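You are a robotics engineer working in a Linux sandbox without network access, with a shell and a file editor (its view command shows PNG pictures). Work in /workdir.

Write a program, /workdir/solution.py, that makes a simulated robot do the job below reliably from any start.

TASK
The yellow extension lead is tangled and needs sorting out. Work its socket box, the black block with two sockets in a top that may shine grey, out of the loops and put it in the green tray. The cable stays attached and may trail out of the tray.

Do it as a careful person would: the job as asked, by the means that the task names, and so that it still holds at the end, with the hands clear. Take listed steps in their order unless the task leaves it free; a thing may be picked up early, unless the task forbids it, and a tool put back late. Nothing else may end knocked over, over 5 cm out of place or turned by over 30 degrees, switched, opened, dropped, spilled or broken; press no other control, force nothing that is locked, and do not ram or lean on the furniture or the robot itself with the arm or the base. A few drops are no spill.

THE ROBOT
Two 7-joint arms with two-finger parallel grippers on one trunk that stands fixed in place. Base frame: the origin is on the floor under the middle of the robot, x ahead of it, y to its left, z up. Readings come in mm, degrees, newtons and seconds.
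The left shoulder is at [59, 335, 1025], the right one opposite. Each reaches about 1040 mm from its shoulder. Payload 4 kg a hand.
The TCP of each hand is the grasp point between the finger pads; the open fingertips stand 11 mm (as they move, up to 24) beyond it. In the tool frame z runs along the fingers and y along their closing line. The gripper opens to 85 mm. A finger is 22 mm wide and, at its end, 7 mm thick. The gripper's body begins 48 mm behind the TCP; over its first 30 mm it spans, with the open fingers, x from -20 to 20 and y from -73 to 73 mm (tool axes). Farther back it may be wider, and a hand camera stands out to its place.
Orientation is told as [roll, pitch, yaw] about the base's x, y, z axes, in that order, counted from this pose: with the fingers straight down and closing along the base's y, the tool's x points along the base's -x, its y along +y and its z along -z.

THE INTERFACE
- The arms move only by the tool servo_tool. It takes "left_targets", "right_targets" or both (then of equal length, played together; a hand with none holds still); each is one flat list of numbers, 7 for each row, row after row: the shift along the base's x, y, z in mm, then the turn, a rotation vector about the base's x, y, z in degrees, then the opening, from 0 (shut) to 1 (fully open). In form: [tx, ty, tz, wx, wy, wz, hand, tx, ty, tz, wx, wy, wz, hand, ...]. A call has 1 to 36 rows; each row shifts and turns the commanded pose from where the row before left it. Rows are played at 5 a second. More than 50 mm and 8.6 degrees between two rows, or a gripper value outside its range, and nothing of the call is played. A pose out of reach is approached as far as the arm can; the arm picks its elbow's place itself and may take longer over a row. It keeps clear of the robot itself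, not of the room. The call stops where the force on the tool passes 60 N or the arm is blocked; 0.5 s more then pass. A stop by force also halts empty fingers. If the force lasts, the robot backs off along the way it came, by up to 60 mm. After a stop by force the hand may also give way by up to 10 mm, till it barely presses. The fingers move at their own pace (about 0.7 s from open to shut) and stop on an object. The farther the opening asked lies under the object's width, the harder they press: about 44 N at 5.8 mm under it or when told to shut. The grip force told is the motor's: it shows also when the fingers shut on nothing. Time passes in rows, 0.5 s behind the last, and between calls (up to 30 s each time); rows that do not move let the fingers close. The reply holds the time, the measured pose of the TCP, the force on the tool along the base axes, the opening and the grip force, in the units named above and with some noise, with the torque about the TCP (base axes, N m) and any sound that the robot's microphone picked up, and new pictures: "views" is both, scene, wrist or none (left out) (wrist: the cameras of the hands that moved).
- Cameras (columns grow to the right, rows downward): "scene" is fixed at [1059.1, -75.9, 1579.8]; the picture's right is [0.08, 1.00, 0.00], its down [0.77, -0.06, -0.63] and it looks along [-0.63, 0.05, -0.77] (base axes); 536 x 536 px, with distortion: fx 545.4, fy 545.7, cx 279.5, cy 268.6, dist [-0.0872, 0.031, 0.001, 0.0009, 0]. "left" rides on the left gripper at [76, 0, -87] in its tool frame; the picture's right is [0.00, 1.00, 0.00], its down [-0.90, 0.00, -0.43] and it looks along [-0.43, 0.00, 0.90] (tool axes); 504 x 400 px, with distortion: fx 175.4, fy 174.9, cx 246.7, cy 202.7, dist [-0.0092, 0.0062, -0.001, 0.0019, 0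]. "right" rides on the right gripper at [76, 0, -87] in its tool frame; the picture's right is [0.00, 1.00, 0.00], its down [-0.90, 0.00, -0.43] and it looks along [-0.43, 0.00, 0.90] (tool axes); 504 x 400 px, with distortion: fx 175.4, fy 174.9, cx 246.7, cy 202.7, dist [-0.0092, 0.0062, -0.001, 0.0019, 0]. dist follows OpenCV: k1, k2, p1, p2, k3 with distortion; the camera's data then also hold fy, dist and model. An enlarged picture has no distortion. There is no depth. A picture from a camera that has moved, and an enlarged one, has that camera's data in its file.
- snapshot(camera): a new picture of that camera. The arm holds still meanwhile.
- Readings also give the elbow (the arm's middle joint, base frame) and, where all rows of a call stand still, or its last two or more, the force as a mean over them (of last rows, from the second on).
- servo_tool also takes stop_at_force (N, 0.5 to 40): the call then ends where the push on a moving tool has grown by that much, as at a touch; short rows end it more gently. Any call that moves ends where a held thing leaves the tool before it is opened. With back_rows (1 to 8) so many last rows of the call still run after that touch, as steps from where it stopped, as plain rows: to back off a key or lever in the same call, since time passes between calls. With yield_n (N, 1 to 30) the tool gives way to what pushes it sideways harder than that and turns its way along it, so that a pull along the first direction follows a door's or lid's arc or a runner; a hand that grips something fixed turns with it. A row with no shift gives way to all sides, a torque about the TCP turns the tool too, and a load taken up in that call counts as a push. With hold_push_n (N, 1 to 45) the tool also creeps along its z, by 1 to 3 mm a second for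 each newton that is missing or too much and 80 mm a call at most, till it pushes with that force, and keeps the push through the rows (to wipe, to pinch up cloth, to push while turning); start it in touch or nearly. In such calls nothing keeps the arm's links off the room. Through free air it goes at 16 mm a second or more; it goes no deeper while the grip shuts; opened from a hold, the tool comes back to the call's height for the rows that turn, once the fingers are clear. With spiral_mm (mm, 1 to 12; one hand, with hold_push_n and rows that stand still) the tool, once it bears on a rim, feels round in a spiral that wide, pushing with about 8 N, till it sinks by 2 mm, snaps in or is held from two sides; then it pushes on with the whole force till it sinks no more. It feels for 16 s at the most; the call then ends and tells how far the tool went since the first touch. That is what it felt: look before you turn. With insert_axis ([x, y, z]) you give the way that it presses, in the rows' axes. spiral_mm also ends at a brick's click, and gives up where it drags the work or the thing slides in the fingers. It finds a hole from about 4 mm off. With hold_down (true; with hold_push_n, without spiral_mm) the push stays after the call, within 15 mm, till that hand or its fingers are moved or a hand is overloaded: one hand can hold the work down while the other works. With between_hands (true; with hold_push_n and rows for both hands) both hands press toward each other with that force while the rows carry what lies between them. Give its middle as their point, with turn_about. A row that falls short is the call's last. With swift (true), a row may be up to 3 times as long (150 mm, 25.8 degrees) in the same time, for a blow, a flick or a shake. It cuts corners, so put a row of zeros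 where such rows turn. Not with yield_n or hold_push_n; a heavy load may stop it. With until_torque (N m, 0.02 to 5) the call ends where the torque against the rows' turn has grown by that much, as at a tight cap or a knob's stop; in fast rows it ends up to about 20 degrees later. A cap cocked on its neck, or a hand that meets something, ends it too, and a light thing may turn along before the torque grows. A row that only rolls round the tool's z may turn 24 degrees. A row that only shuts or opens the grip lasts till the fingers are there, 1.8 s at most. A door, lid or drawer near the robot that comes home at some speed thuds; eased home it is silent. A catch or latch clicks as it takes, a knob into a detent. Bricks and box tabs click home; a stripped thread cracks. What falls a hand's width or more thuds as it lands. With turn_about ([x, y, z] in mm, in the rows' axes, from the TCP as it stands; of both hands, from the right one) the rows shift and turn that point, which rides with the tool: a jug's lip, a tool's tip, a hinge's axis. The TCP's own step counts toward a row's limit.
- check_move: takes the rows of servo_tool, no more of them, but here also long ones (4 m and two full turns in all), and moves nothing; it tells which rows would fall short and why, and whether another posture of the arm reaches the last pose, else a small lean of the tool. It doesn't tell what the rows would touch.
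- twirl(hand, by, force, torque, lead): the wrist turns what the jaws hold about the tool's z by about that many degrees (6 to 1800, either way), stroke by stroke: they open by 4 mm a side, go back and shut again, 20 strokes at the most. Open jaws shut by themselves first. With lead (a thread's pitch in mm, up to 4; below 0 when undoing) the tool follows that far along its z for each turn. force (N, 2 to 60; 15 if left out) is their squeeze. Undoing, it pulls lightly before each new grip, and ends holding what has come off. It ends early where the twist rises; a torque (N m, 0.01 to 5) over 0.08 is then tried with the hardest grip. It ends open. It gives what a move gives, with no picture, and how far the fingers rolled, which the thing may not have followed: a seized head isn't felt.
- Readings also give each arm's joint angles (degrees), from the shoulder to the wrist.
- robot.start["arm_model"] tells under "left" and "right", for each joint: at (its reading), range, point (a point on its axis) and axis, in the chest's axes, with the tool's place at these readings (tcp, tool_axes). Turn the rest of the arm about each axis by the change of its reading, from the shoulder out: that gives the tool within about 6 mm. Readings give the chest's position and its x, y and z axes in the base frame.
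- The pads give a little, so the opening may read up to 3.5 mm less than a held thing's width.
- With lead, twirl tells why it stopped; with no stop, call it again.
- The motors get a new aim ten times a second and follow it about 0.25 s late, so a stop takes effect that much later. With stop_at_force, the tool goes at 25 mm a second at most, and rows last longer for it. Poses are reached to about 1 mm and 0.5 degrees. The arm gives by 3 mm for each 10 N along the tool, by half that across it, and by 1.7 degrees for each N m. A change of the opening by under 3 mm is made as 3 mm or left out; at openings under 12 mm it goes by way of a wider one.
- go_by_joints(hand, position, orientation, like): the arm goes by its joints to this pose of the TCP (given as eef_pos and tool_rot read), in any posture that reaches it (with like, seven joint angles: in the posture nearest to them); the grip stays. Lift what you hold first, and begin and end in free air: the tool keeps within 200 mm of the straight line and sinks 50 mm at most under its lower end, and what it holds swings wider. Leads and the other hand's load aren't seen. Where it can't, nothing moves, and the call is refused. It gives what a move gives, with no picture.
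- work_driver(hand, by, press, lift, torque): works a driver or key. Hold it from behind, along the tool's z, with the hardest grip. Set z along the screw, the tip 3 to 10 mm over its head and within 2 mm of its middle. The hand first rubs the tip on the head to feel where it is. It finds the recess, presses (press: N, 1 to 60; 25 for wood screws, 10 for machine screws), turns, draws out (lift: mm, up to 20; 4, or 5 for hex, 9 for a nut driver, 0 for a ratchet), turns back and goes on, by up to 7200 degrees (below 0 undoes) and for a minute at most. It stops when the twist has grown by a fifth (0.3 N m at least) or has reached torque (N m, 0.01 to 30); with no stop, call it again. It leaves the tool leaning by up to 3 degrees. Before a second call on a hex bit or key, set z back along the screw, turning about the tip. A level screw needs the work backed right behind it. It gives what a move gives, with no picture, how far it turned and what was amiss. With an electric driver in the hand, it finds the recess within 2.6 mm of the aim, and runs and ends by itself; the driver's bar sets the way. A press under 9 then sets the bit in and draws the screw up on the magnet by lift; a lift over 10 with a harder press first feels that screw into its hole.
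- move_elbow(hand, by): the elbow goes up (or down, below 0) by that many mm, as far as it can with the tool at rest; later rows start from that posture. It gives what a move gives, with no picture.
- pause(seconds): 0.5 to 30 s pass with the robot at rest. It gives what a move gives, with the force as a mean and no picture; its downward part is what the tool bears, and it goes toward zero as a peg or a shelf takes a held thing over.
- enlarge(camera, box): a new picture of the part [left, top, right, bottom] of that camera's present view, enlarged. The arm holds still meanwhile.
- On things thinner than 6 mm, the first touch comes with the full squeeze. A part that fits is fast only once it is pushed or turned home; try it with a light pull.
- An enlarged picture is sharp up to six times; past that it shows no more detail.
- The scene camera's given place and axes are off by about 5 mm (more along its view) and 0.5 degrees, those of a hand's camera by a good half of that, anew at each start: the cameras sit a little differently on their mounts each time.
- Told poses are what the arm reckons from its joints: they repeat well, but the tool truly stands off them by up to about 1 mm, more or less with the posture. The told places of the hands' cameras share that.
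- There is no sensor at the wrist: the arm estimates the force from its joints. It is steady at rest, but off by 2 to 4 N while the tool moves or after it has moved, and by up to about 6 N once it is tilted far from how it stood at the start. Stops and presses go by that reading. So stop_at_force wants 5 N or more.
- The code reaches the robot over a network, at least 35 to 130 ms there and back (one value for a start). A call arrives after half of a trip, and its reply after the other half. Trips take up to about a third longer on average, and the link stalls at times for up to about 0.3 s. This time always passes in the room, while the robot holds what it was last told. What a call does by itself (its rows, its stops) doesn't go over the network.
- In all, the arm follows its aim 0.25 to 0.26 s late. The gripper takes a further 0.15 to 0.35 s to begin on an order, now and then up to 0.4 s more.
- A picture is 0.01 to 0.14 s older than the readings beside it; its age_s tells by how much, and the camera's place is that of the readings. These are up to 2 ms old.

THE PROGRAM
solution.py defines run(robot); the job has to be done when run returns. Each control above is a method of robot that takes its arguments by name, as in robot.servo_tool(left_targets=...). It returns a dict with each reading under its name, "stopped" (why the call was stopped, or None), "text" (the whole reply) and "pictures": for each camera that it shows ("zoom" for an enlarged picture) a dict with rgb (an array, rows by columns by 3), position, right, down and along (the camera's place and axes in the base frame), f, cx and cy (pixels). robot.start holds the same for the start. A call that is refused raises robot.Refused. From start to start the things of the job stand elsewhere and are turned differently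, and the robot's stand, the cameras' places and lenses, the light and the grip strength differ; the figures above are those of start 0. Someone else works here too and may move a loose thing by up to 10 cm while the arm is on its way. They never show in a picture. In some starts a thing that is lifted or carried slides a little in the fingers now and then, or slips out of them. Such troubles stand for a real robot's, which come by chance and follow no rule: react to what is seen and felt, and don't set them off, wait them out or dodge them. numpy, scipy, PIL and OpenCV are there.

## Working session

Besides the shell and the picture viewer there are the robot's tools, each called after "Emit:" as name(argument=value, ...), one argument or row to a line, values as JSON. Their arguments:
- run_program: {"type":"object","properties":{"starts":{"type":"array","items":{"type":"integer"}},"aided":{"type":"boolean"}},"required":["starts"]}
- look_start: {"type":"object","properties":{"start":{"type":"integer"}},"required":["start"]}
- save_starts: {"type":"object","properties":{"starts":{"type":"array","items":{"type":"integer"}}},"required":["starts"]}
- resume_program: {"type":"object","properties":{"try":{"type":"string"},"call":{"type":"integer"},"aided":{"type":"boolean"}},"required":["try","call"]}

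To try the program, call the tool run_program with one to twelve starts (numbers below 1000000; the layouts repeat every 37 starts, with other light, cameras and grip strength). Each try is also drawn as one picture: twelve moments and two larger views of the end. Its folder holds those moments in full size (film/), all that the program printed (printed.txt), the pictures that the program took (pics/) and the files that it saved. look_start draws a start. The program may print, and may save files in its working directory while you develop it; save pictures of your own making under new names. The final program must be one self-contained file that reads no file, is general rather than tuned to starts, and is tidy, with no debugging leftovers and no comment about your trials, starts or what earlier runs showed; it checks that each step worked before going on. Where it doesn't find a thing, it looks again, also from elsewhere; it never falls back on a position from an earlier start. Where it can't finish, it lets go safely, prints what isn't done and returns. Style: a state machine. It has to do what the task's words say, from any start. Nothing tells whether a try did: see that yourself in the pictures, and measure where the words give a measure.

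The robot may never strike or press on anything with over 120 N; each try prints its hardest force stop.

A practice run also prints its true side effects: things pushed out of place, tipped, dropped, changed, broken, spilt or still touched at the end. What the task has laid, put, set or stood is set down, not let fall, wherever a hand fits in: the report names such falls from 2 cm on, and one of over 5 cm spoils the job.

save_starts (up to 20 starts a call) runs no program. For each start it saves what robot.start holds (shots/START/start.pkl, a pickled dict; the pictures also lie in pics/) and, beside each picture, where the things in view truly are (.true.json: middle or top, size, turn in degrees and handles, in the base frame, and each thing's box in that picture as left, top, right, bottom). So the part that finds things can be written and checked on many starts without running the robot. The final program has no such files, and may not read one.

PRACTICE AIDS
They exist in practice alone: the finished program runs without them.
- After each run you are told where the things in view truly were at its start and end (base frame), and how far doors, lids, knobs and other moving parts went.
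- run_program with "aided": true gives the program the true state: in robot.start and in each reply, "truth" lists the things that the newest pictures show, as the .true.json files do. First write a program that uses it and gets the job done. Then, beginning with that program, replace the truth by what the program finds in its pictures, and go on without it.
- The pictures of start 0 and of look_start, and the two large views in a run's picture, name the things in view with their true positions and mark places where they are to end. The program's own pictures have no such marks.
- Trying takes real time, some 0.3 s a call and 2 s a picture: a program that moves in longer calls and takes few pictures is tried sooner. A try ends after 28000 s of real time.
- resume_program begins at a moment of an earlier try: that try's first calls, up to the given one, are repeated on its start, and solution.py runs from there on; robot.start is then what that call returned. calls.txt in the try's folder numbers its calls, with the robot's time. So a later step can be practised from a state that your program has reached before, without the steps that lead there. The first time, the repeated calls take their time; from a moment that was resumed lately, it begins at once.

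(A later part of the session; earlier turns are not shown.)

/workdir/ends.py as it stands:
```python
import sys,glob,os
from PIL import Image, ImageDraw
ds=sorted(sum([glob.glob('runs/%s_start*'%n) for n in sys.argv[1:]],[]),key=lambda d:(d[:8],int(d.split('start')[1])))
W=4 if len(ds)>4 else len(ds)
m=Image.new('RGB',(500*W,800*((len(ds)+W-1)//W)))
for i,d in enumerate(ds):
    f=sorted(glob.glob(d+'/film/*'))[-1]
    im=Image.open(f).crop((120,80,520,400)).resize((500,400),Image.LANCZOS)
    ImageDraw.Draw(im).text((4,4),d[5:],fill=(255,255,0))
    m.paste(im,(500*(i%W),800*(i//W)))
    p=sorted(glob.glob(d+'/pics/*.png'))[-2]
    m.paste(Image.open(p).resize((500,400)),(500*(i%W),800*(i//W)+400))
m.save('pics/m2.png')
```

Emit:
run_program(
  starts=[20,21,22,23,24,25,26,27,28,29,30,31],
  aided=false,
)

```text
start 20: the program ran to its end; ended at 97 s after 29 calls; force stops 0; side effects: none; picture: runs/048_start20/film.png
truly, at the start (base frame, mm): black socket box middle [683.0, -224.0, 754.0], turned -157.0 degrees; pale green tray middle [356.0, 215.0, 742.0], turned -59.0 degrees; cream plug of the power strip middle [686.0, 465.0, 743.0], turned -139.0 degrees; white power strip middle [840.0, 217.0, 740.0], turned -82.0 degrees; grey and orange lead of the power strip middle [845.0, 282.0, 735.0]
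truly, at the end (base frame, mm): black socket box middle [342.0, 245.0, 756.0], turned -61.0 degrees; pale green tray middle [358.0, 214.0, 742.0], turned -60.0 degrees
The socket box is out of the loops and lies in the tray.

start 21: the program ran to its end; ended at 128 s after 42 calls; force stops 0; side effects: none; picture: runs/048_start21/film.png
truly, at the start (base frame, mm): black socket box middle [733.0, -224.0, 754.0], turned -157.0 degrees; pale green tray middle [485.0, 357.0, 742.0], turned -47.0 degrees; purple batik cloth middle [327.0, -719.0, 570.0], its own corners [[94.0, -287.0, 551.0], [100.0, -1119.0, 553.0], [439.0, -1146.0, 551.0], [521.0, -362.0, 551.0]], 45% lying open
truly, at the end (base frame, mm): black socket box middle [480.0, 366.0, 758.0], turned -76.0 degrees; pale green tray middle [485.0, 357.0, 742.0], turned -46.0 degrees
truly, parts that move: tool drawer slides from 0 (shut) to 260 (open) mm: 0 at the start, 0 to 0 on the way, 0 at the end
The socket box is out of the loops and lies in the tray.

start 22: the program ran to its end; ended at 100 s after 29 calls; force stops 0; side effects: none; picture: runs/048_start22/film.png
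truly, at the start (base frame, mm): black socket box middle [733.0, -224.0, 754.0], turned -157.0 degrees; pale green tray middle [517.0, 177.0, 742.0], turned -25.0 degrees; long orange lead middle [772.0, -283.0, 730.0]; tool drawer middle [453.0, 294.0, 606.0], slid to 0.0 (shut 0.0, open 260.0)
truly, at the end (base frame, mm): black socket box middle [498.0, 192.0, 753.0], turned -58.0 degrees; pale green tray middle [521.0, 175.0, 742.0], turned -25.0 degrees
truly, parts that move: tool drawer slides from 0 (shut) to 260 (open) mm: 0 at the start, 0 to 0 on the way, 0 at the end
The socket box is out of the loops and lies in the tray.

start 23: the program ran to its end; ended at 94 s after 29 calls; force stops 0; side effects: none; picture: runs/048_start23/film.png
truly, at the start (base frame, mm): black socket box middle [733.0, -224.0, 754.0], turned -157.0 degrees; pale green tray middle [429.0, 209.0, 742.0], turned -58.0 degrees; long orange lead middle [772.0, -283.0, 730.0]; cream plug of the power strip middle [736.0, 465.0, 743.0], turned -139.0 degrees
truly, at the end (base frame, mm): black socket box middle [420.0, 237.0, 756.0], turned -61.0 degrees; pale green tray middle [431.0, 208.0, 742.0], turned -59.0 degrees
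The socket box is out of the loops and lies in the tray.

start 24: the program ran to its end; ended at 96 s after 29 calls; force stops 0; side effects: none; picture: runs/048_start24/film.png
truly, at the start (base frame, mm): black socket box middle [733.0, -224.0, 754.0], turned -157.0 degrees; pale green tray middle [491.0, 145.0, 742.0], turned -85.0 degrees; long orange lead middle [772.0, -283.0, 730.0]
truly, at the end (base frame, mm): black socket box middle [492.0, 174.0, 757.0], turned -71.0 degrees; pale green tray middle [492.0, 144.0, 742.0], turned -84.0 degrees
truly, parts that move: tool drawer slides from 0 (shut) to 260 (open) mm: 0 at the start, 0 to 0 on the way, 0 at the end
The socket box is out of the loops and lies in the tray.

start 25: the program ran to its end; ended at 100 s after 29 calls; force stops 0; side effects: none; picture: runs/048_start25/film.png
truly, at the start (base frame, mm): black socket box middle [733.0, -274.0, 754.0], turned -157.0 degrees; pale green tray middle [559.0, 264.0, 742.0], turned 96.0 degrees
truly, at the end (base frame, mm): black socket box middle [562.0, 295.0, 755.0], turned -79.0 degrees; pale green tray middle [561.0, 262.0, 742.0], turned 96.0 degrees
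truly, parts that move: tool drawer slides from 0 (shut) to 260 (open) mm: 0 at the start, 0 to 0 on the way, 0 at the end
The socket box is out of the loops and lies in the tray.

start 26: the program ran to its end; ended at 98 s after 29 calls; force stops 0; side effects: none; picture: runs/048_start26/film.png
truly, at the start (base frame, mm): black socket box middle [733.0, -274.0, 754.0], turned -157.0 degrees; pale green tray middle [402.0, 256.0, 742.0], turned -179.0 degrees; purple batik cloth middle [327.0, -769.0, 570.0], its own corners [[94.0, -337.0, 551.0], [100.0, -1169.0, 553.0], [439.0, -1196.0, 551.0], [521.0, -412.0, 551.0]], 45% lying open; cream plug of the power strip middle [736.0, 415.0, 743.0], turned -139.0 degrees
truly, at the end (base frame, mm): black socket box middle [378.0, 256.0, 753.0], turned -42.0 degrees; pale green tray middle [409.0, 256.0, 742.0], turned -179.0 degrees
truly, parts that move: tool drawer slides from 0 (shut) to 260 (open) mm: 0 at the start, 0 to 0 on the way, 0 at the end
The socket box is out of the loops and lies in the tray.

start 27: the program ran to its end; ended at 98 s after 29 calls; force stops 0; side effects: none; picture: runs/048_start27/film.png
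truly, at the start (base frame, mm): black socket box middle [683.0, -224.0, 754.0], turned -157.0 degrees; pale green tray middle [335.0, 145.0, 742.0], turned -4.0 degrees; long orange lead middle [722.0, -283.0, 730.0]
truly, at the end (base frame, mm): black socket box middle [319.0, 143.0, 756.0], turned -41.0 degrees; pale green tray middle [341.0, 144.0, 742.0], turned -4.0 degrees
truly, parts that move: tool drawer slides from 0 (shut) to 260 (open) mm: 0 at the start, 0 to 0 on the way, 0 at the end
The socket box is out of the loops and lies in the tray.

start 28: the program ran to its end; ended at 93 s after 29 calls; force stops 0; side effects: none; picture: runs/048_start28/film.png
truly, at the start (base frame, mm): black socket box middle [733.0, -274.0, 754.0], turned -157.0 degrees; pale green tray middle [523.0, 66.0, 742.0], turned -87.0 degrees
truly, at the end (base frame, mm): black socket box middle [523.0, 87.0, 754.0], turned -73.0 degrees; pale green tray middle [526.0, 64.0, 742.0], turned -86.0 degrees
truly, parts that move: tool drawer slides from 0 (shut) to 260 (open) mm: 0 at the start, 0 to 0 on the way, 0 at the end
The socket box is out of the loops and lies in the tray.

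start 29: the program ran to its end; ended at 111 s after 33 calls; force stops 0; side effects: none; picture: runs/048_start29/film.png
truly, at the start (base frame, mm): black socket box middle [733.0, -274.0, 754.0], turned -157.0 degrees; pale green tray middle [431.0, 135.0, 742.0], turned -76.0 degrees; long orange lead middle [772.0, -333.0, 730.0]; cream plug of the power strip middle [736.0, 415.0, 743.0], turned -139.0 degrees
truly, at the end (base frame, mm): black socket box middle [425.0, 161.0, 755.0], turned -63.0 degrees; pale green tray middle [433.0, 134.0, 742.0], turned -75.0 degrees
The socket box is out of the loops and lies in the tray.

start 30: the program ran to its end; ended at 102 s after 29 calls; force stops 0; side effects: none; picture: runs/048_start30/film.png
truly, at the start (base frame, mm): black socket box middle [683.0, -274.0, 754.0], turned -157.0 degrees; pale green tray middle [403.0, 250.0, 742.0], turned -51.0 degrees; cream plug of the power strip middle [686.0, 415.0, 743.0], turned -139.0 degrees; long orange lead middle [722.0, -333.0, 730.0]; white power strip middle [840.0, 167.0, 740.0], turned -82.0 degrees; grey and orange lead of the power strip middle [845.0, 232.0, 735.0]
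truly, at the end (base frame, mm): black socket box middle [394.0, 273.0, 756.0], turned -70.0 degrees; pale green tray middle [407.0, 247.0, 742.0], turned -51.0 degrees
truly, parts that move: tool drawer slides from 0 (shut) to 260 (open) mm: 0 at the start, 0 to 0 on the way, 0 at the end
The socket box is out of the loops and lies in the tray.

start 31: the program ran to its end; ended at 98 s after 29 calls; force stops 0; side effects: none; picture: runs/048_start31/film.png
truly, at the start (base frame, mm): black socket box middle [733.0, -224.0, 754.0], turned -157.0 degrees; pale green tray middle [548.0, 339.0, 742.0], turned 67.0 degrees; cream plug of the power strip middle [736.0, 465.0, 743.0], turned -139.0 degrees
truly, at the end (base frame, mm): black socket box middle [558.0, 364.0, 754.0], turned -97.0 degrees; pale green tray middle [550.0, 335.0, 742.0], turned 68.0 degrees
The socket box is out of the loops and lies in the tray.
```

```bash
cd /workdir && python ends.py 048; cut -c1-150 runs/048_start21/calls.txt | sed -n 18,45p; echo; cut -c1-150 runs/048_start29/calls.txt | head -36
```

```text
18 55.8 s servo_tool
19 57.9 s servo_tool
20 61.8 s servo_tool
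21 66.6 s servo_tool
22 70.8 s servo_tool
23 74.5 s servo_tool
24 76.5 s servo_tool
25 78.6 s servo_tool
26 81.2 s servo_tool
27 82.4 s servo_tool
28 83.8 s servo_tool
29 90.1 s servo_tool
30 94.8 s servo_tool
31 97.9 s servo_tool
32 99.4 s servo_tool
33 101.7 s servo_tool
34 104.6 s servo_tool
35 108.6 s servo_tool
36 111.9 s servo_tool
37 114.2 s servo_tool
38 116.3 s servo_tool
39 118.7 s servo_tool
40 120.1 s servo_tool
41 121.5 s servo_tool
42 128.3 s servo_tool

1 7.1 s servo_tool
2 8.4 s servo_tool
3 14.3 s servo_tool
4 19.9 s servo_tool
5 21.2 s servo_tool
6 22.5 s servo_tool
7 26.8 s servo_tool
8 29.0 s servo_tool
9 31.0 s servo_tool
10 37.0 s servo_tool
11 39.3 s servo_tool
12 41.3 s servo_tool
13 43.9 s servo_tool
14 47.2 s servo_tool
15 49.3 s servo_tool
16 51.3 s servo_tool
17 54.8 s servo_tool
18 58.1 s servo_tool
19 60.2 s servo_tool
20 64.3 s servo_tool
21 71.0 s servo_tool
22 75.5 s servo_tool
23 78.5 s servo_tool
24 81.4 s servo_tool
25 83.6 s servo_tool
26 87.7 s servo_tool
27 91.2 s servo_tool
28 93.3 s servo_tool
29 95.7 s servo_tool
30 98.3 s servo_tool
31 100.3 s servo_tool
32 102.3 s servo_tool
33 110.8 s servo_tool
```

View /workdir/pics/m2.png

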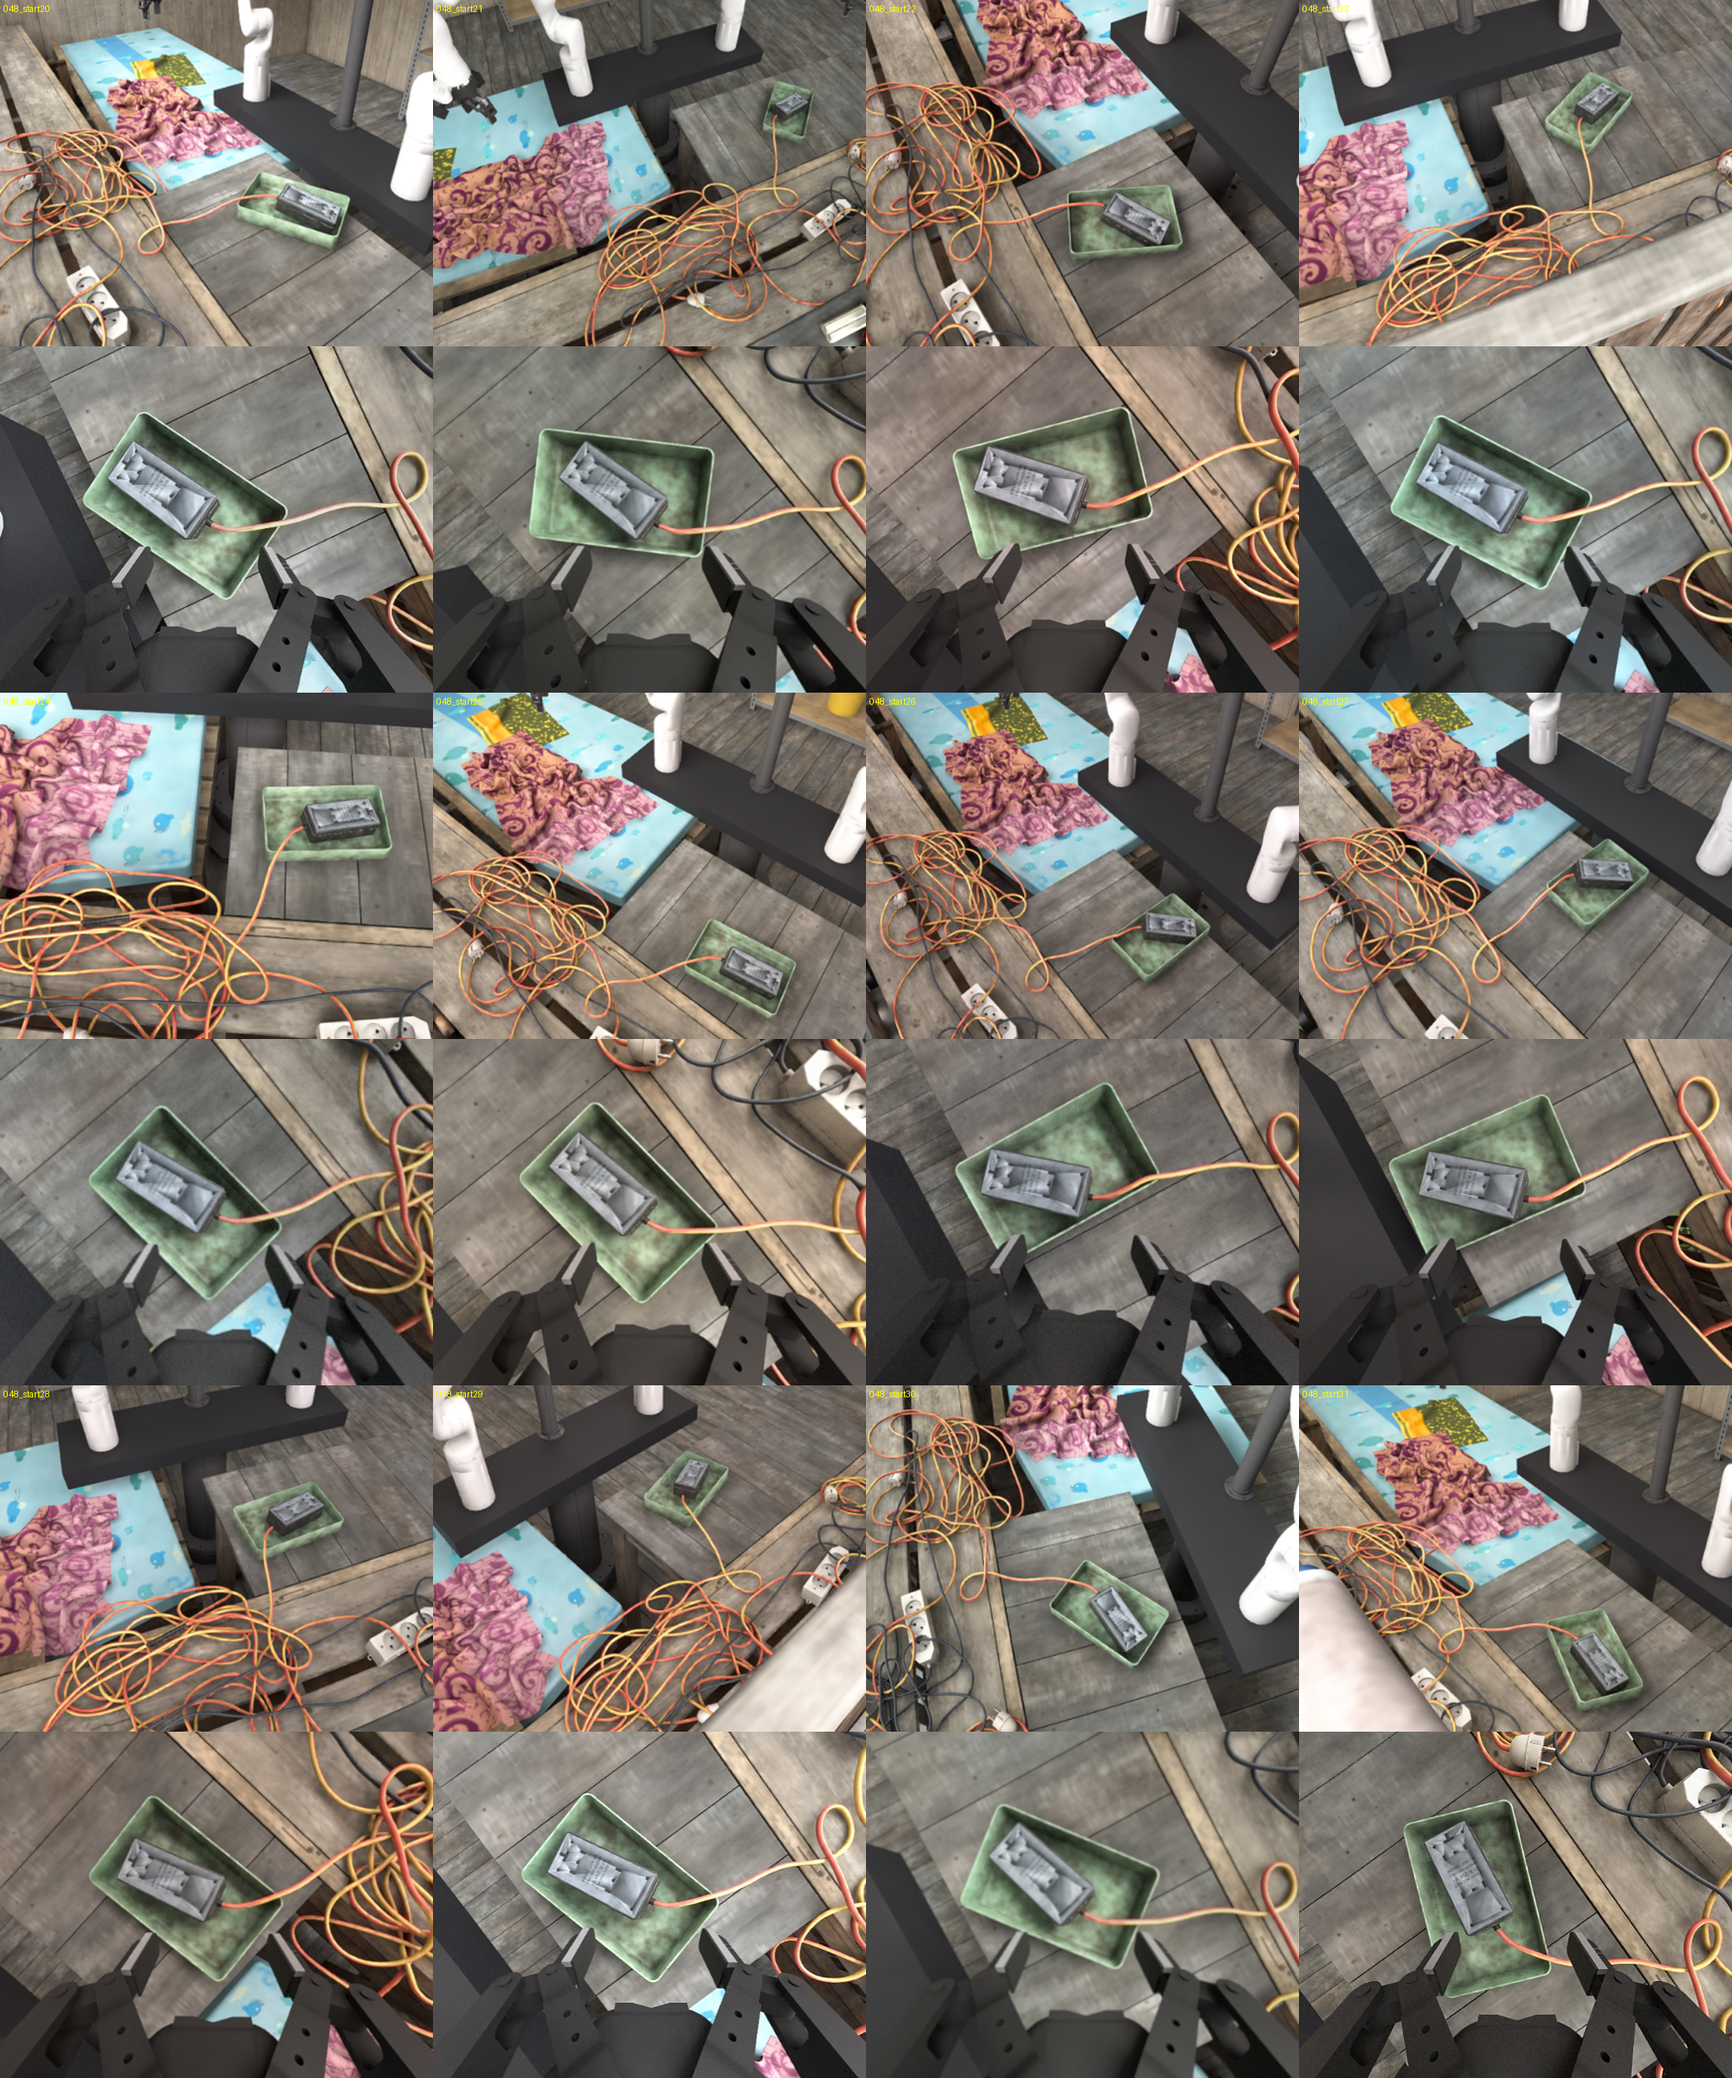

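```bash
cd /workdir && ls runs/048_start29/pics | grep png | tr '\n' ' '; echo; ls runs/048_start21/pics | grep png | tr '\n' ' '; python - <<'E'
import cv2,glob,numpy as np
fs=sorted(glob.glob('/workdir/runs/048_start29/pics/*.png'))[-7:-3]+[sorted(glob.glob('/workdir/runs/048_start21/pics/*.png'))[i] for i in (-10,-6,-5,-4)]
ims=[]
for f in fs:
    im=cv2.resize(cv2.imread(f),(454,360)); cv2.putText(im,f.split('runs/')[1].replace('/pics',''),(4,14),0,.5,(0,255,255),1); ims.append(im)
cv2.imwrite('/workdir/pics/m.png',np.vstack([np.hstack(ims[:4]),np.hstack(ims[4:])]))
E
```

```text
000_left.png 000_right.png 000_scene.png 001_left.png 003_left.png 006_right.png 008_right.png 009_right.png 020_right.png 021_right.png 023_right.png 024_right.png 030_right.png 033_right.png 036_right.png 039_right.png 043_right.png 045_right.png 046_right.png 
000_left.png 000_right.png 000_scene.png 001_left.png 003_left.png 006_right.png 008_right.png 009_right.png 020_right.png 021_right.png 022_right.png 024_right.png 030_right.png 033_right.png 037_right.png 038_right.png 040_right.png 043_left.png 048_left.png 051_left.png 055_left.png 057_left.png 058_left.png 
```

View /workdir/pics/m.png

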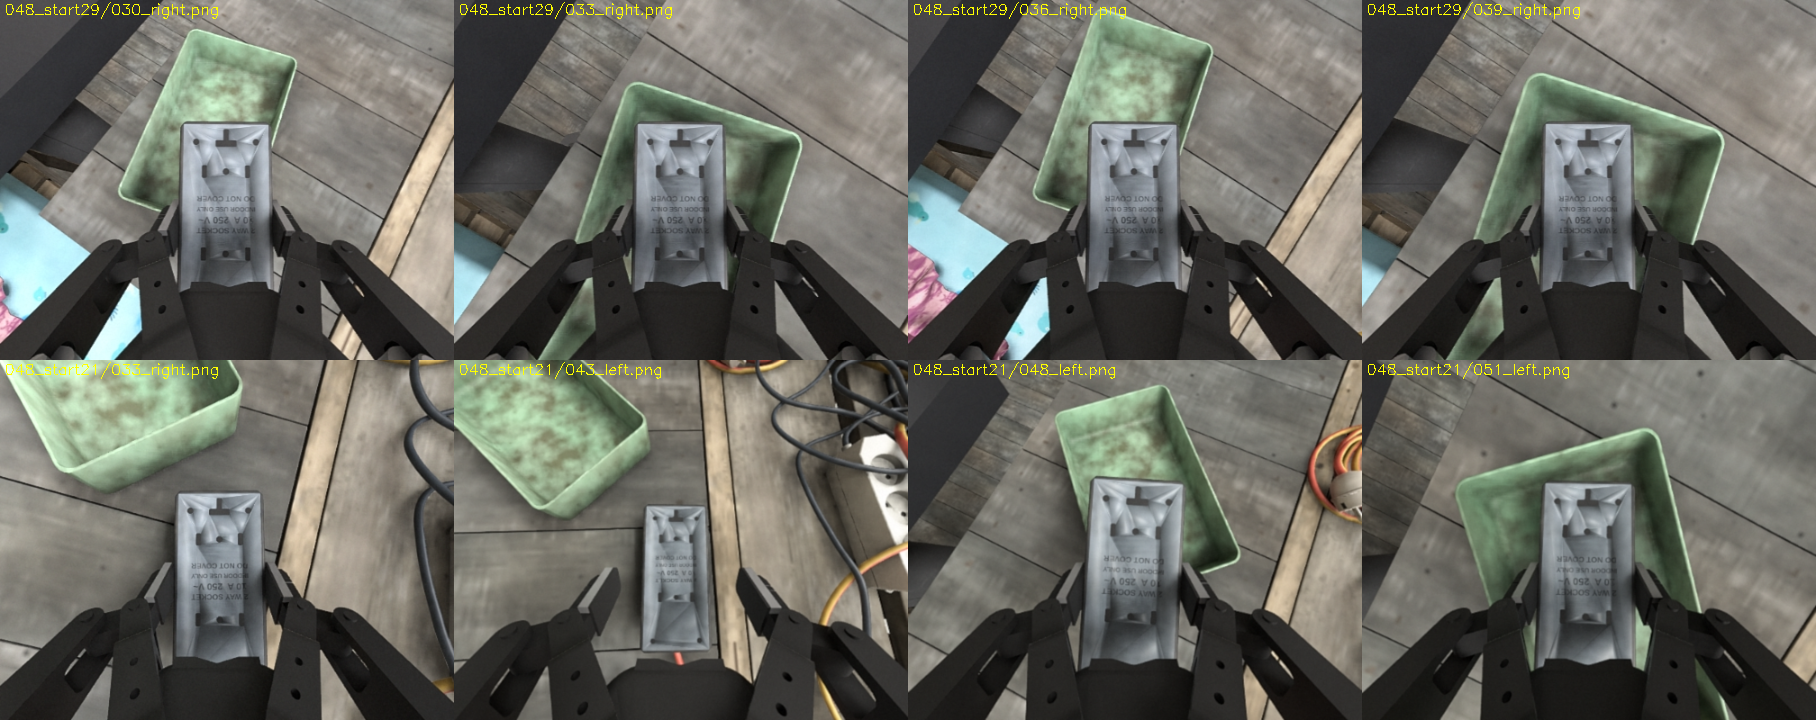

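Emit:
run_program(
  starts=[32,33,34,35,36,5003,71234,240517,388888,512009,777001,903456],
  aided=false,
)

```text
start 32: the program ran to its end; ended at 95 s after 29 calls; force stops 0; side effects: none; picture: runs/049_start32/film.png
truly, at the start (base frame, mm): black socket box middle [733.0, -224.0, 754.0], turned -157.0 degrees; pale green tray middle [423.0, 235.0, 742.0], turned -41.0 degrees; cream plug of the power strip middle [736.0, 465.0, 743.0], turned -139.0 degrees; long orange lead middle [772.0, -283.0, 730.0]
truly, at the end (base frame, mm): black socket box middle [403.0, 255.0, 756.0], turned -60.0 degrees; pale green tray middle [424.0, 234.0, 742.0], turned -41.0 degrees
The socket box is out of the loops and lies in the tray.

start 33: the program ran to its end; ended at 96 s after 29 calls; force stops 0; side effects: none; picture: runs/049_start33/film.png
truly, at the start (base frame, mm): black socket box middle [733.0, -274.0, 754.0], turned -157.0 degrees; pale green tray middle [478.0, 152.0, 742.0], turned -14.0 degrees; long orange lead middle [772.0, -333.0, 730.0]; tool drawer middle [453.0, 244.0, 606.0], slid to 0.0 (shut 0.0, open 260.0); cream plug of the power strip middle [736.0, 415.0, 743.0], turned -139.0 degrees
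truly, at the end (base frame, mm): black socket box middle [453.0, 155.0, 754.0], turned -48.0 degrees; pale green tray middle [484.0, 150.0, 742.0], turned -14.0 degrees
truly, parts that move: tool drawer slides from 0 (shut) to 260 (open) mm: 0 at the start, 0 to 0 on the way, 0 at the end
The socket box is out of the loops and lies in the tray.

start 34: the program ran to its end; ended at 92 s after 29 calls; force stops 0; side effects: none; picture: runs/049_start34/film.png
truly, at the start (base frame, mm): black socket box middle [733.0, -224.0, 754.0], turned -157.0 degrees; pale green tray middle [359.0, 169.0, 742.0], turned -99.0 degrees
truly, at the end (base frame, mm): black socket box middle [362.0, 198.0, 754.0], turned -84.0 degrees; pale green tray middle [362.0, 166.0, 742.0], turned -98.0 degrees
truly, parts that move: tool drawer slides from 0 (shut) to 260 (open) mm: 0 at the start, 0 to 0 on the way, 0 at the end
The socket box is out of the loops and lies in the tray.

start 35: the program ran to its end; ended at 93 s after 29 calls; force stops 0; side effects: none; picture: runs/049_start35/film.png
truly, at the start (base frame, mm): black socket box middle [683.0, -224.0, 754.0], turned -157.0 degrees; pale green tray middle [348.0, 61.0, 742.0], turned -77.0 degrees; long orange lead middle [722.0, -283.0, 730.0]; white power strip middle [841.0, 217.0, 740.0], turned -82.0 degrees; grey and orange lead of the power strip middle [845.0, 282.0, 735.0]; white plug of the long lead middle [880.0, -246.0, 745.0], turned -28.0 degrees; cream plug of the power strip middle [686.0, 465.0, 743.0], turned -139.0 degrees
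truly, at the end (base frame, mm): black socket box middle [343.0, 89.0, 756.0], turned -62.0 degrees; pale green tray middle [352.0, 59.0, 742.0], turned -77.0 degrees
truly, parts that move: tool drawer slides from 0 (shut) to 260 (open) mm: 0 at the start, 0 to 0 on the way, 0 at the end
The socket box is out of the loops and lies in the tray.

start 36: the program ran to its end; ended at 98 s after 29 calls; force stops 0; side effects: none; picture: runs/049_start36/film.png
truly, at the start (base frame, mm): black socket box middle [733.0, -224.0, 754.0], turned -157.0 degrees; pale green tray middle [369.0, 56.0, 742.0], turned -86.0 degrees
truly, at the end (base frame, mm): black socket box middle [369.0, 89.0, 753.0], turned -72.0 degrees; pale green tray middle [376.0, 53.0, 742.0], turned -84.0 degrees
truly, parts that move: tool drawer slides from 0 (shut) to 260 (open) mm: 0 at the start, 0 to 0 on the way, 0 at the end
The socket box is out of the loops and lies in the tray.

start 5003: the program ran to its end; ended at 93 s after 29 calls; force stops 0; side effects: none; picture: runs/049_start5003/film.png
truly, at the start (base frame, mm): black socket box middle [733.0, -324.0, 754.0], turned -157.0 degrees; pale green tray middle [479.0, 309.0, 742.0], turned 75.0 degrees
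truly, at the end (base frame, mm): black socket box middle [486.0, 335.0, 754.0], turned -90.0 degrees; pale green tray middle [483.0, 305.0, 742.0], turned 76.0 degrees
truly, parts that move: tool drawer slides from 0 (shut) to 260 (open) mm: 0 at the start, 0 to 0 on the way, 0 at the end
The socket box is out of the loops and lies in the tray.

start 71234: the program ran to its end; ended at 108 s after 33 calls; force stops 0; side effects: none; picture: runs/049_start71234/film.png
truly, at the start (base frame, mm): black socket box middle [683.0, -224.0, 754.0], turned -157.0 degrees; pale green tray middle [526.0, 243.0, 742.0], turned -90.0 degrees; cream plug of the power strip middle [686.0, 465.0, 743.0], turned -139.0 degrees; white power strip middle [840.0, 217.0, 740.0], turned -82.0 degrees
truly, at the end (base frame, mm): black socket box middle [534.0, 262.0, 752.0], turned -79.0 degrees; pale green tray middle [535.0, 236.0, 742.0], turned -88.0 degrees
truly, parts that move: tool drawer slides from 0 (shut) to 260 (open) mm: 0 at the start, 0 to 0 on the way, 0 at the end
The socket box is out of the loops and lies in the tray.

start 240517: the program ran to its end; ended at 96 s after 29 calls; force stops 0; side effects: none; picture: runs/049_start240517/film.png
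truly, at the start (base frame, mm): black socket box middle [733.0, -224.0, 754.0], turned -157.0 degrees; pale green tray middle [473.0, 129.0, 742.0], turned -49.0 degrees; long orange lead middle [772.0, -283.0, 730.0]; cream plug of the power strip middle [736.0, 465.0, 743.0], turned -139.0 degrees
truly, at the end (base frame, mm): black socket box middle [449.0, 159.0, 756.0], turned -59.0 degrees; pale green tray middle [475.0, 128.0, 742.0], turned -49.0 degrees
truly, parts that move: tool drawer slides from 0 (shut) to 260 (open) mm: 0 at the start, 0 to 0 on the way, 0 at the end
The socket box is out of the loops and lies in the tray.

start 388888: the program ran to its end; ended at 92 s after 29 calls; force stops 0; side effects: none; picture: runs/049_start388888/film.png
truly, at the start (base frame, mm): black socket box middle [683.0, -224.0, 754.0], turned -157.0 degrees; pale green tray middle [440.0, 184.0, 742.0], turned -96.0 degrees; long orange lead middle [722.0, -283.0, 730.0]; cream plug of the power strip middle [686.0, 465.0, 743.0], turned -139.0 degrees
truly, at the end (base frame, mm): black socket box middle [442.0, 211.0, 753.0], turned -81.0 degrees; pale green tray middle [444.0, 181.0, 742.0], turned -95.0 degrees
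The socket box is out of the loops and lies in the tray.

start 512009: the program ran to its end; ended at 127 s after 42 calls; force stops 0; side effects: none; picture: runs/049_start512009/film.png
truly, at the start (base frame, mm): black socket box middle [733.0, -224.0, 754.0], turned -157.0 degrees; pale green tray middle [474.0, 431.0, 742.0], turned -73.0 degrees; cream plug of the power strip middle [736.0, 465.0, 743.0], turned -139.0 degrees
truly, at the end (base frame, mm): black socket box middle [478.0, 458.0, 757.0], turned -80.0 degrees; pale green tray middle [475.0, 430.0, 742.0], turned -74.0 degrees
truly, parts that move: tool drawer slides from 0 (shut) to 260 (open) mm: 0 at the start, 0 to 0 on the way, 0 at the end
The socket box is out of the loops and lies in the tray.

start 777001: the program ran to its end; ended at 95 s after 29 calls; force stops 0; side effects: none; picture: runs/049_start777001/film.png
truly, at the start (base frame, mm): black socket box middle [683.0, -224.0, 754.0], turned -157.0 degrees; pale green tray middle [421.0, 313.0, 742.0], turned 142.0 degrees; long orange lead middle [722.0, -283.0, 730.0]; cream plug of the power strip middle [686.0, 465.0, 743.0], turned -139.0 degrees
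truly, at the end (base frame, mm): black socket box middle [407.0, 327.0, 757.0], turned -66.0 degrees; pale green tray middle [423.0, 312.0, 742.0], turned 142.0 degrees
truly, parts that move: tool drawer slides from 0 (shut) to 260 (open) mm: 0 at the start, 0 to 0 on the way, 0 at the end
The socket box is out of the loops and lies in the tray.

start 903456: the program ran to its end; ended at 96 s after 29 calls; force stops 0; side effects: none; picture: runs/049_start903456/film.png
truly, at the start (base frame, mm): black socket box middle [683.0, -224.0, 754.0], turned -157.0 degrees; pale green tray middle [335.0, 145.0, 742.0], turned -4.0 degrees; long orange lead middle [722.0, -283.0, 730.0]; white power strip middle [841.0, 217.0, 740.0], turned -82.0 degrees; white plug of the long lead middle [880.0, -246.0, 745.0], turned -28.0 degrees; grey and orange lead of the power strip middle [845.0, 282.0, 735.0]; tool drawer middle [403.0, 294.0, 606.0], slid to 0.0 (shut 0.0, open 260.0)
truly, at the end (base frame, mm): black socket box middle [320.0, 148.0, 755.0], turned -41.0 degrees; pale green tray middle [338.0, 145.0, 742.0], turned -4.0 degrees
truly, parts that move: tool drawer slides from 0 (shut) to 260 (open) mm: 0 at the start, 0 to 0 on the way, 0 at the end
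The socket box is out of the loops and lies in the tray.
```

```bash
cd /workdir && python ends.py 049 && ls runs | grep 049 && cat runs/049_start71234/printed.txt && ls runs/049_start71234/pics && cat runs/049_start512009/printed.txt
```

```text
049_start240517
049_start32
049_start33
049_start34
049_start35
049_start36
049_start388888
049_start5003
049_start512009
049_start71234
049_start777001
049_start903456
The socket box is out of the loops and lies in the tray.
000_left.json
000_left.png
000_right.json
000_right.png
000_scene.json
000_scene.png
001_left.json
001_left.png
003_left.json
003_left.png
006_right.json
006_right.png
008_right.json
008_right.png
009_right.json
009_right.png
020_right.json
020_right.png
021_right.json
021_right.png
022_right.json
022_right.png
024_right.json
024_right.png
030_right.json
030_right.png
033_right.json
033_right.png
036_right.json
036_right.png
039_right.json
039_right.png
043_right.json
043_right.png
044_right.json
044_right.png
046_right.json
046_right.png
The socket box is out of the loops and lies in the tray.
```

View /workdir/pics/m2.png

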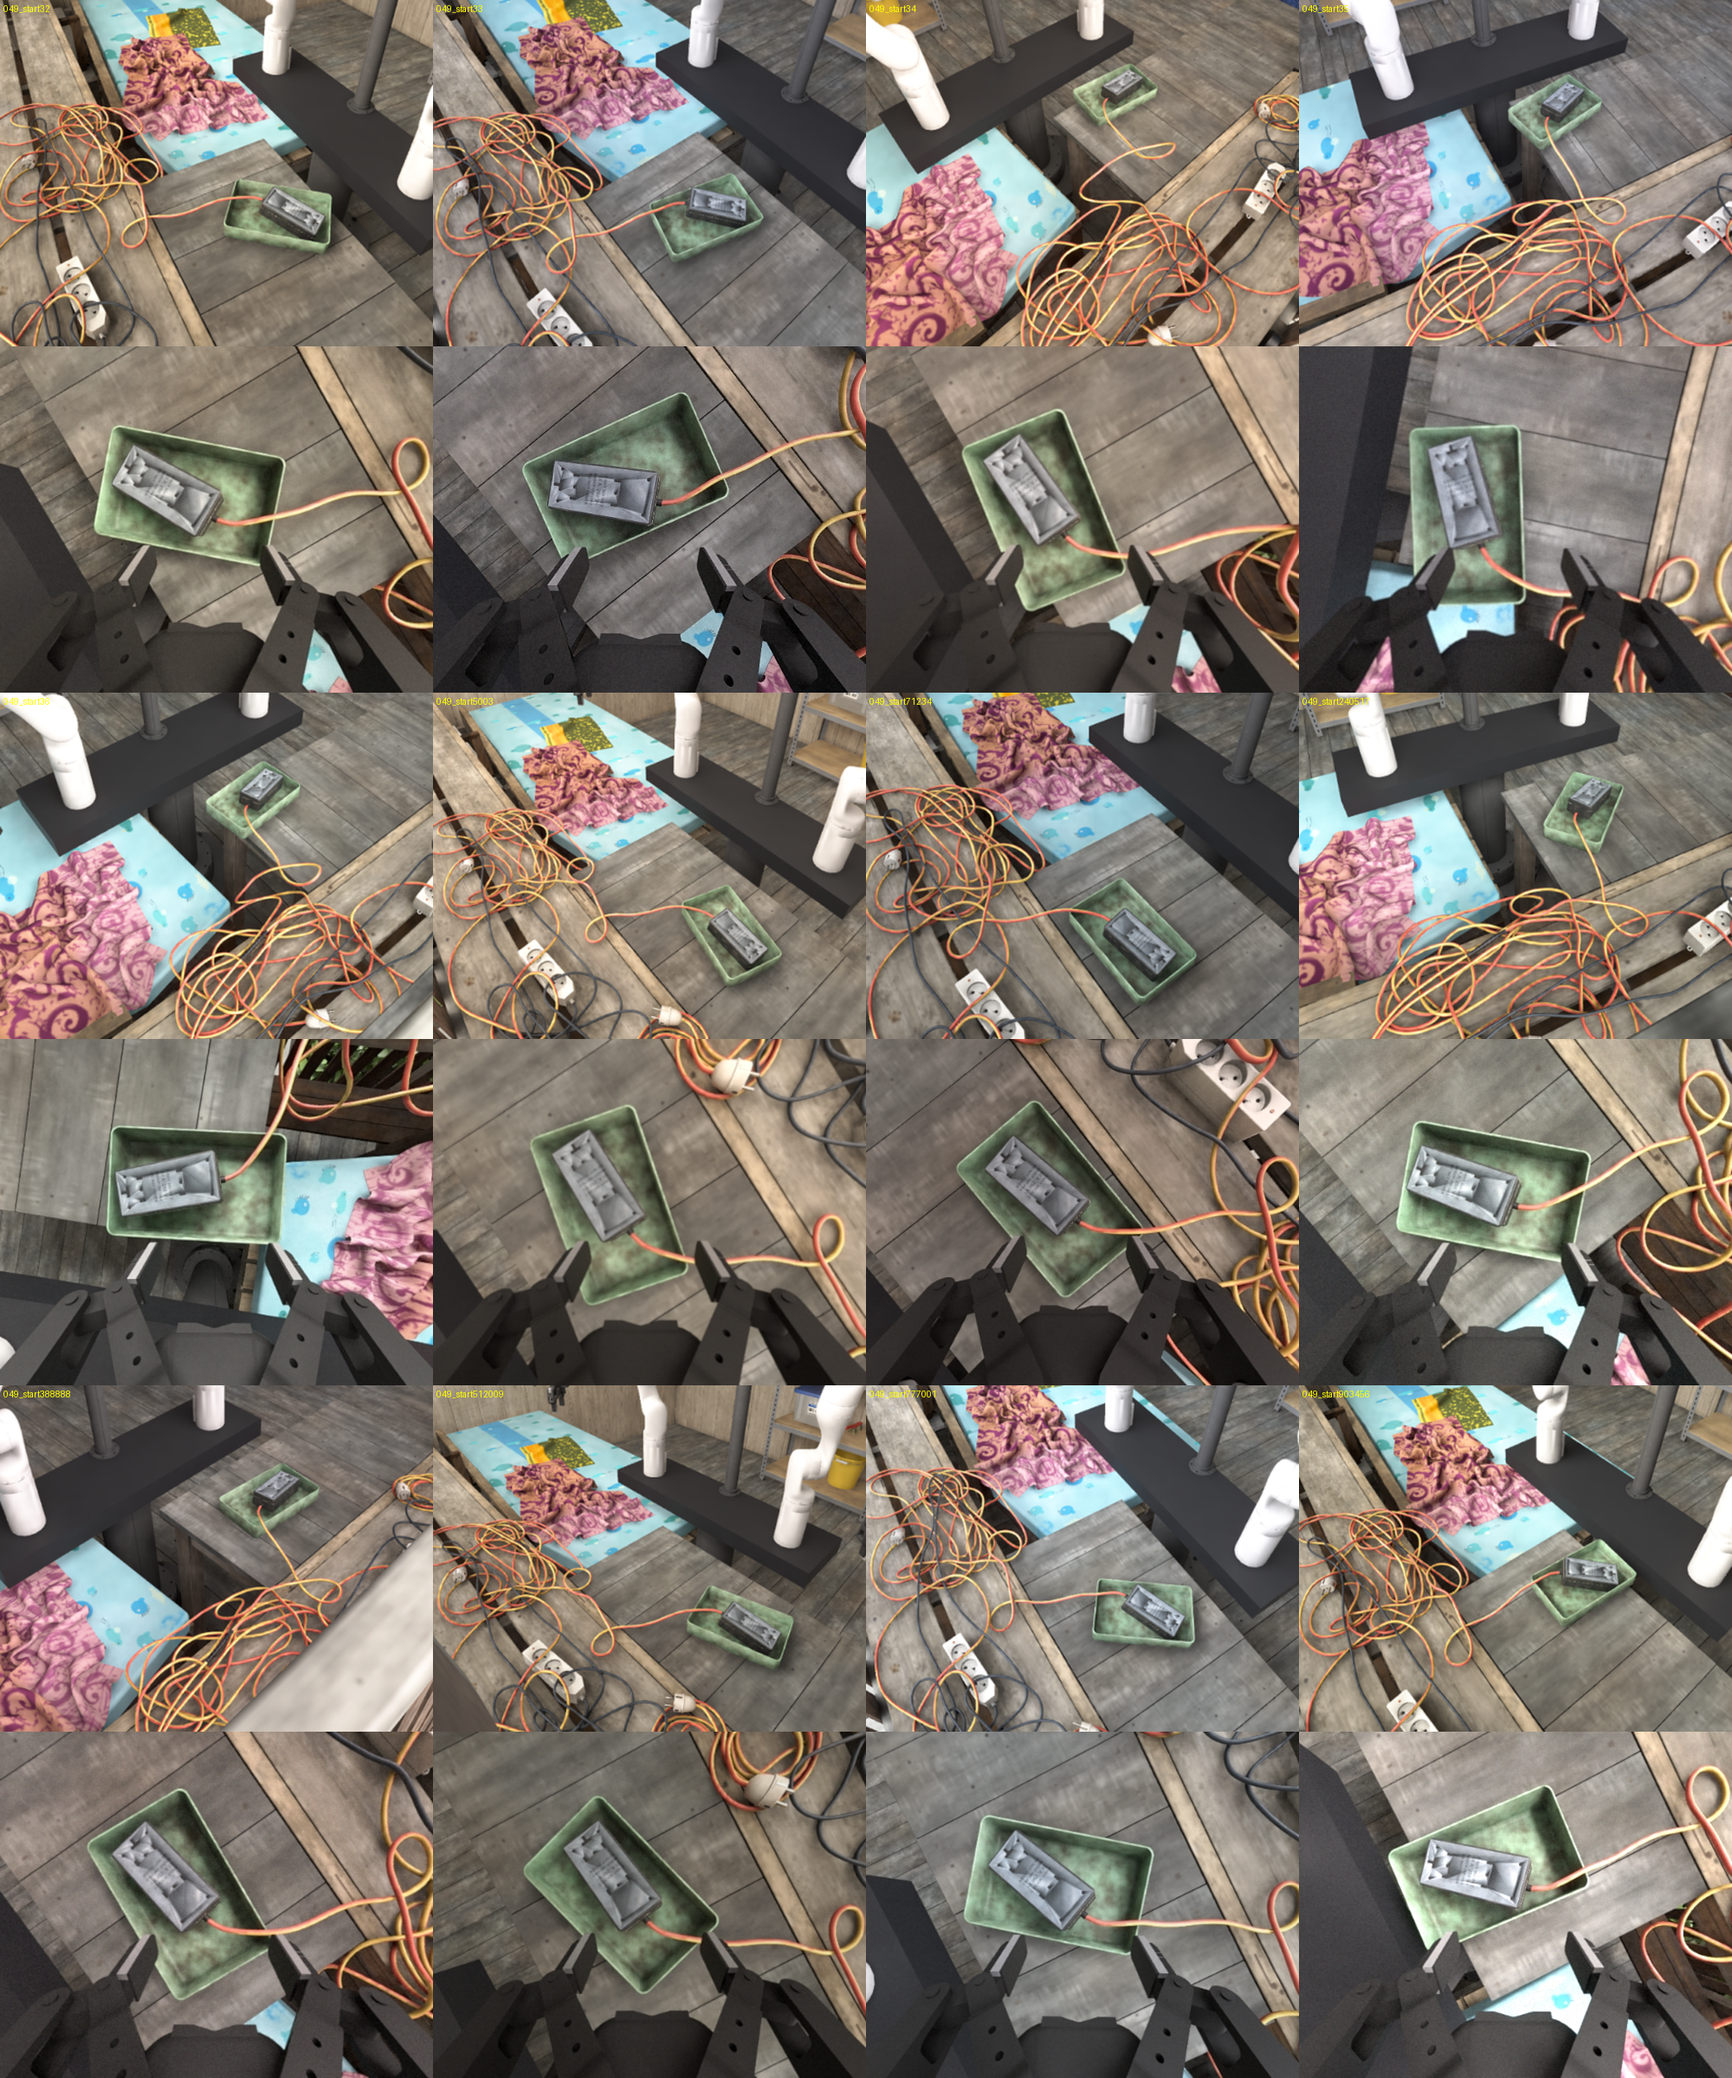

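```bash
cd /workdir && cut -c1-220 runs/049_start71234/calls.txt; echo; cut -c1-160 runs/049_start512009/calls.txt; cat ends.py; python -m py_compile solution.py && wc -l solution.py && grep -nE "truth|open\(|imwrite|pickle|start [0-9]" solution.py
```

```text
1 9.5 s servo_tool
2 11.1 s servo_tool
3 16.8 s servo_tool
4 22.3 s servo_tool
5 24.0 s servo_tool
6 26.1 s servo_tool
7 30.9 s servo_tool
8 33.0 s servo_tool
9 34.9 s servo_tool
10 40.9 s servo_tool
11 43.4 s servo_tool
12 45.4 s servo_tool
13 48.1 s servo_tool
14 51.3 s servo_tool
15 52.7 s servo_tool
16 54.8 s servo_tool
17 57.8 s servo_tool
18 61.0 s servo_tool
19 63.1 s servo_tool
20 67.9 s servo_tool
21 73.5 s servo_tool
22 76.8 s servo_tool
23 79.8 s servo_tool
24 81.8 s servo_tool
25 84.0 s servo_tool
26 87.6 s servo_tool
27 91.2 s servo_tool
28 93.2 s servo_tool
29 95.2 s servo_tool
30 97.7 s servo_tool
31 99.7 s servo_tool
32 101.0 s servo_tool
33 108.3 s servo_tool

1 10.7 s servo_tool
2 12.0 s servo_tool
3 16.8 s servo_tool
4 22.7 s servo_tool
5 24.0 s servo_tool
6 25.3 s servo_tool
7 29.5 s servo_tool
8 31.7 s servo_tool
9 33.5 s servo_tool
10 39.5 s servo_tool
11 42.0 s servo_tool
12 43.9 s servo_tool
13 46.5 s servo_tool
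14 50.1 s servo_tool
15 51.4 s servo_tool
16 52.8 s servo_tool
17 55.0 s servo_tool
18 58.2 s servo_tool
19 60.3 s servo_tool
20 64.3 s servo_tool
21 69.6 s servo_tool
22 73.0 s servo_tool
23 76.7 s servo_tool
24 78.5 s servo_tool
25 80.5 s servo_tool
26 82.9 s servo_tool
27 84.2 s servo_tool
28 85.7 s servo_tool
29 92.0 s servo_tool
30 95.7 s servo_tool
31 98.9 s servo_tool
32 101.1 s servo_tool
33 103.3 s servo_tool
34 105.7 s servo_tool
35 109.1 s servo_tool
36 112.9 s servo_tool
37 114.7 s servo_tool
38 116.7 s servo_tool
39 119.3 s servo_tool
40 120.7 s servo_tool
41 122.1 s servo_tool
42 126.6 s servo_tool
import sys,glob,os
from PIL import Image, ImageDraw
ds=sorted(sum([glob.glob('runs/%s_start*'%n) for n in sys.argv[1:]],[]),key=lambda d:(d[:8],int(d.split('start')[1])))
W=4 if len(ds)>4 else len(ds)
m=Image.new('RGB',(500*W,800*((len(ds)+W-1)//W)))
for i,d in enumerate(ds):
    f=sorted(glob.glob(d+'/film/*'))[-1]
    im=Image.open(f).crop((120,80,520,400)).resize((500,400),Image.LANCZOS)
    ImageDraw.Draw(im).text((4,4),d[5:],fill=(255,255,0))
    m.paste(im,(500*(i%W),800*(i//W)))
    p=sorted(glob.glob(d+'/pics/*.png'))[-2]
    m.paste(Image.open(p).resize((500,400)),(500*(i%W),800*(i//W)+400))
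m.save('pics/m2.png')
924 solution.py
```

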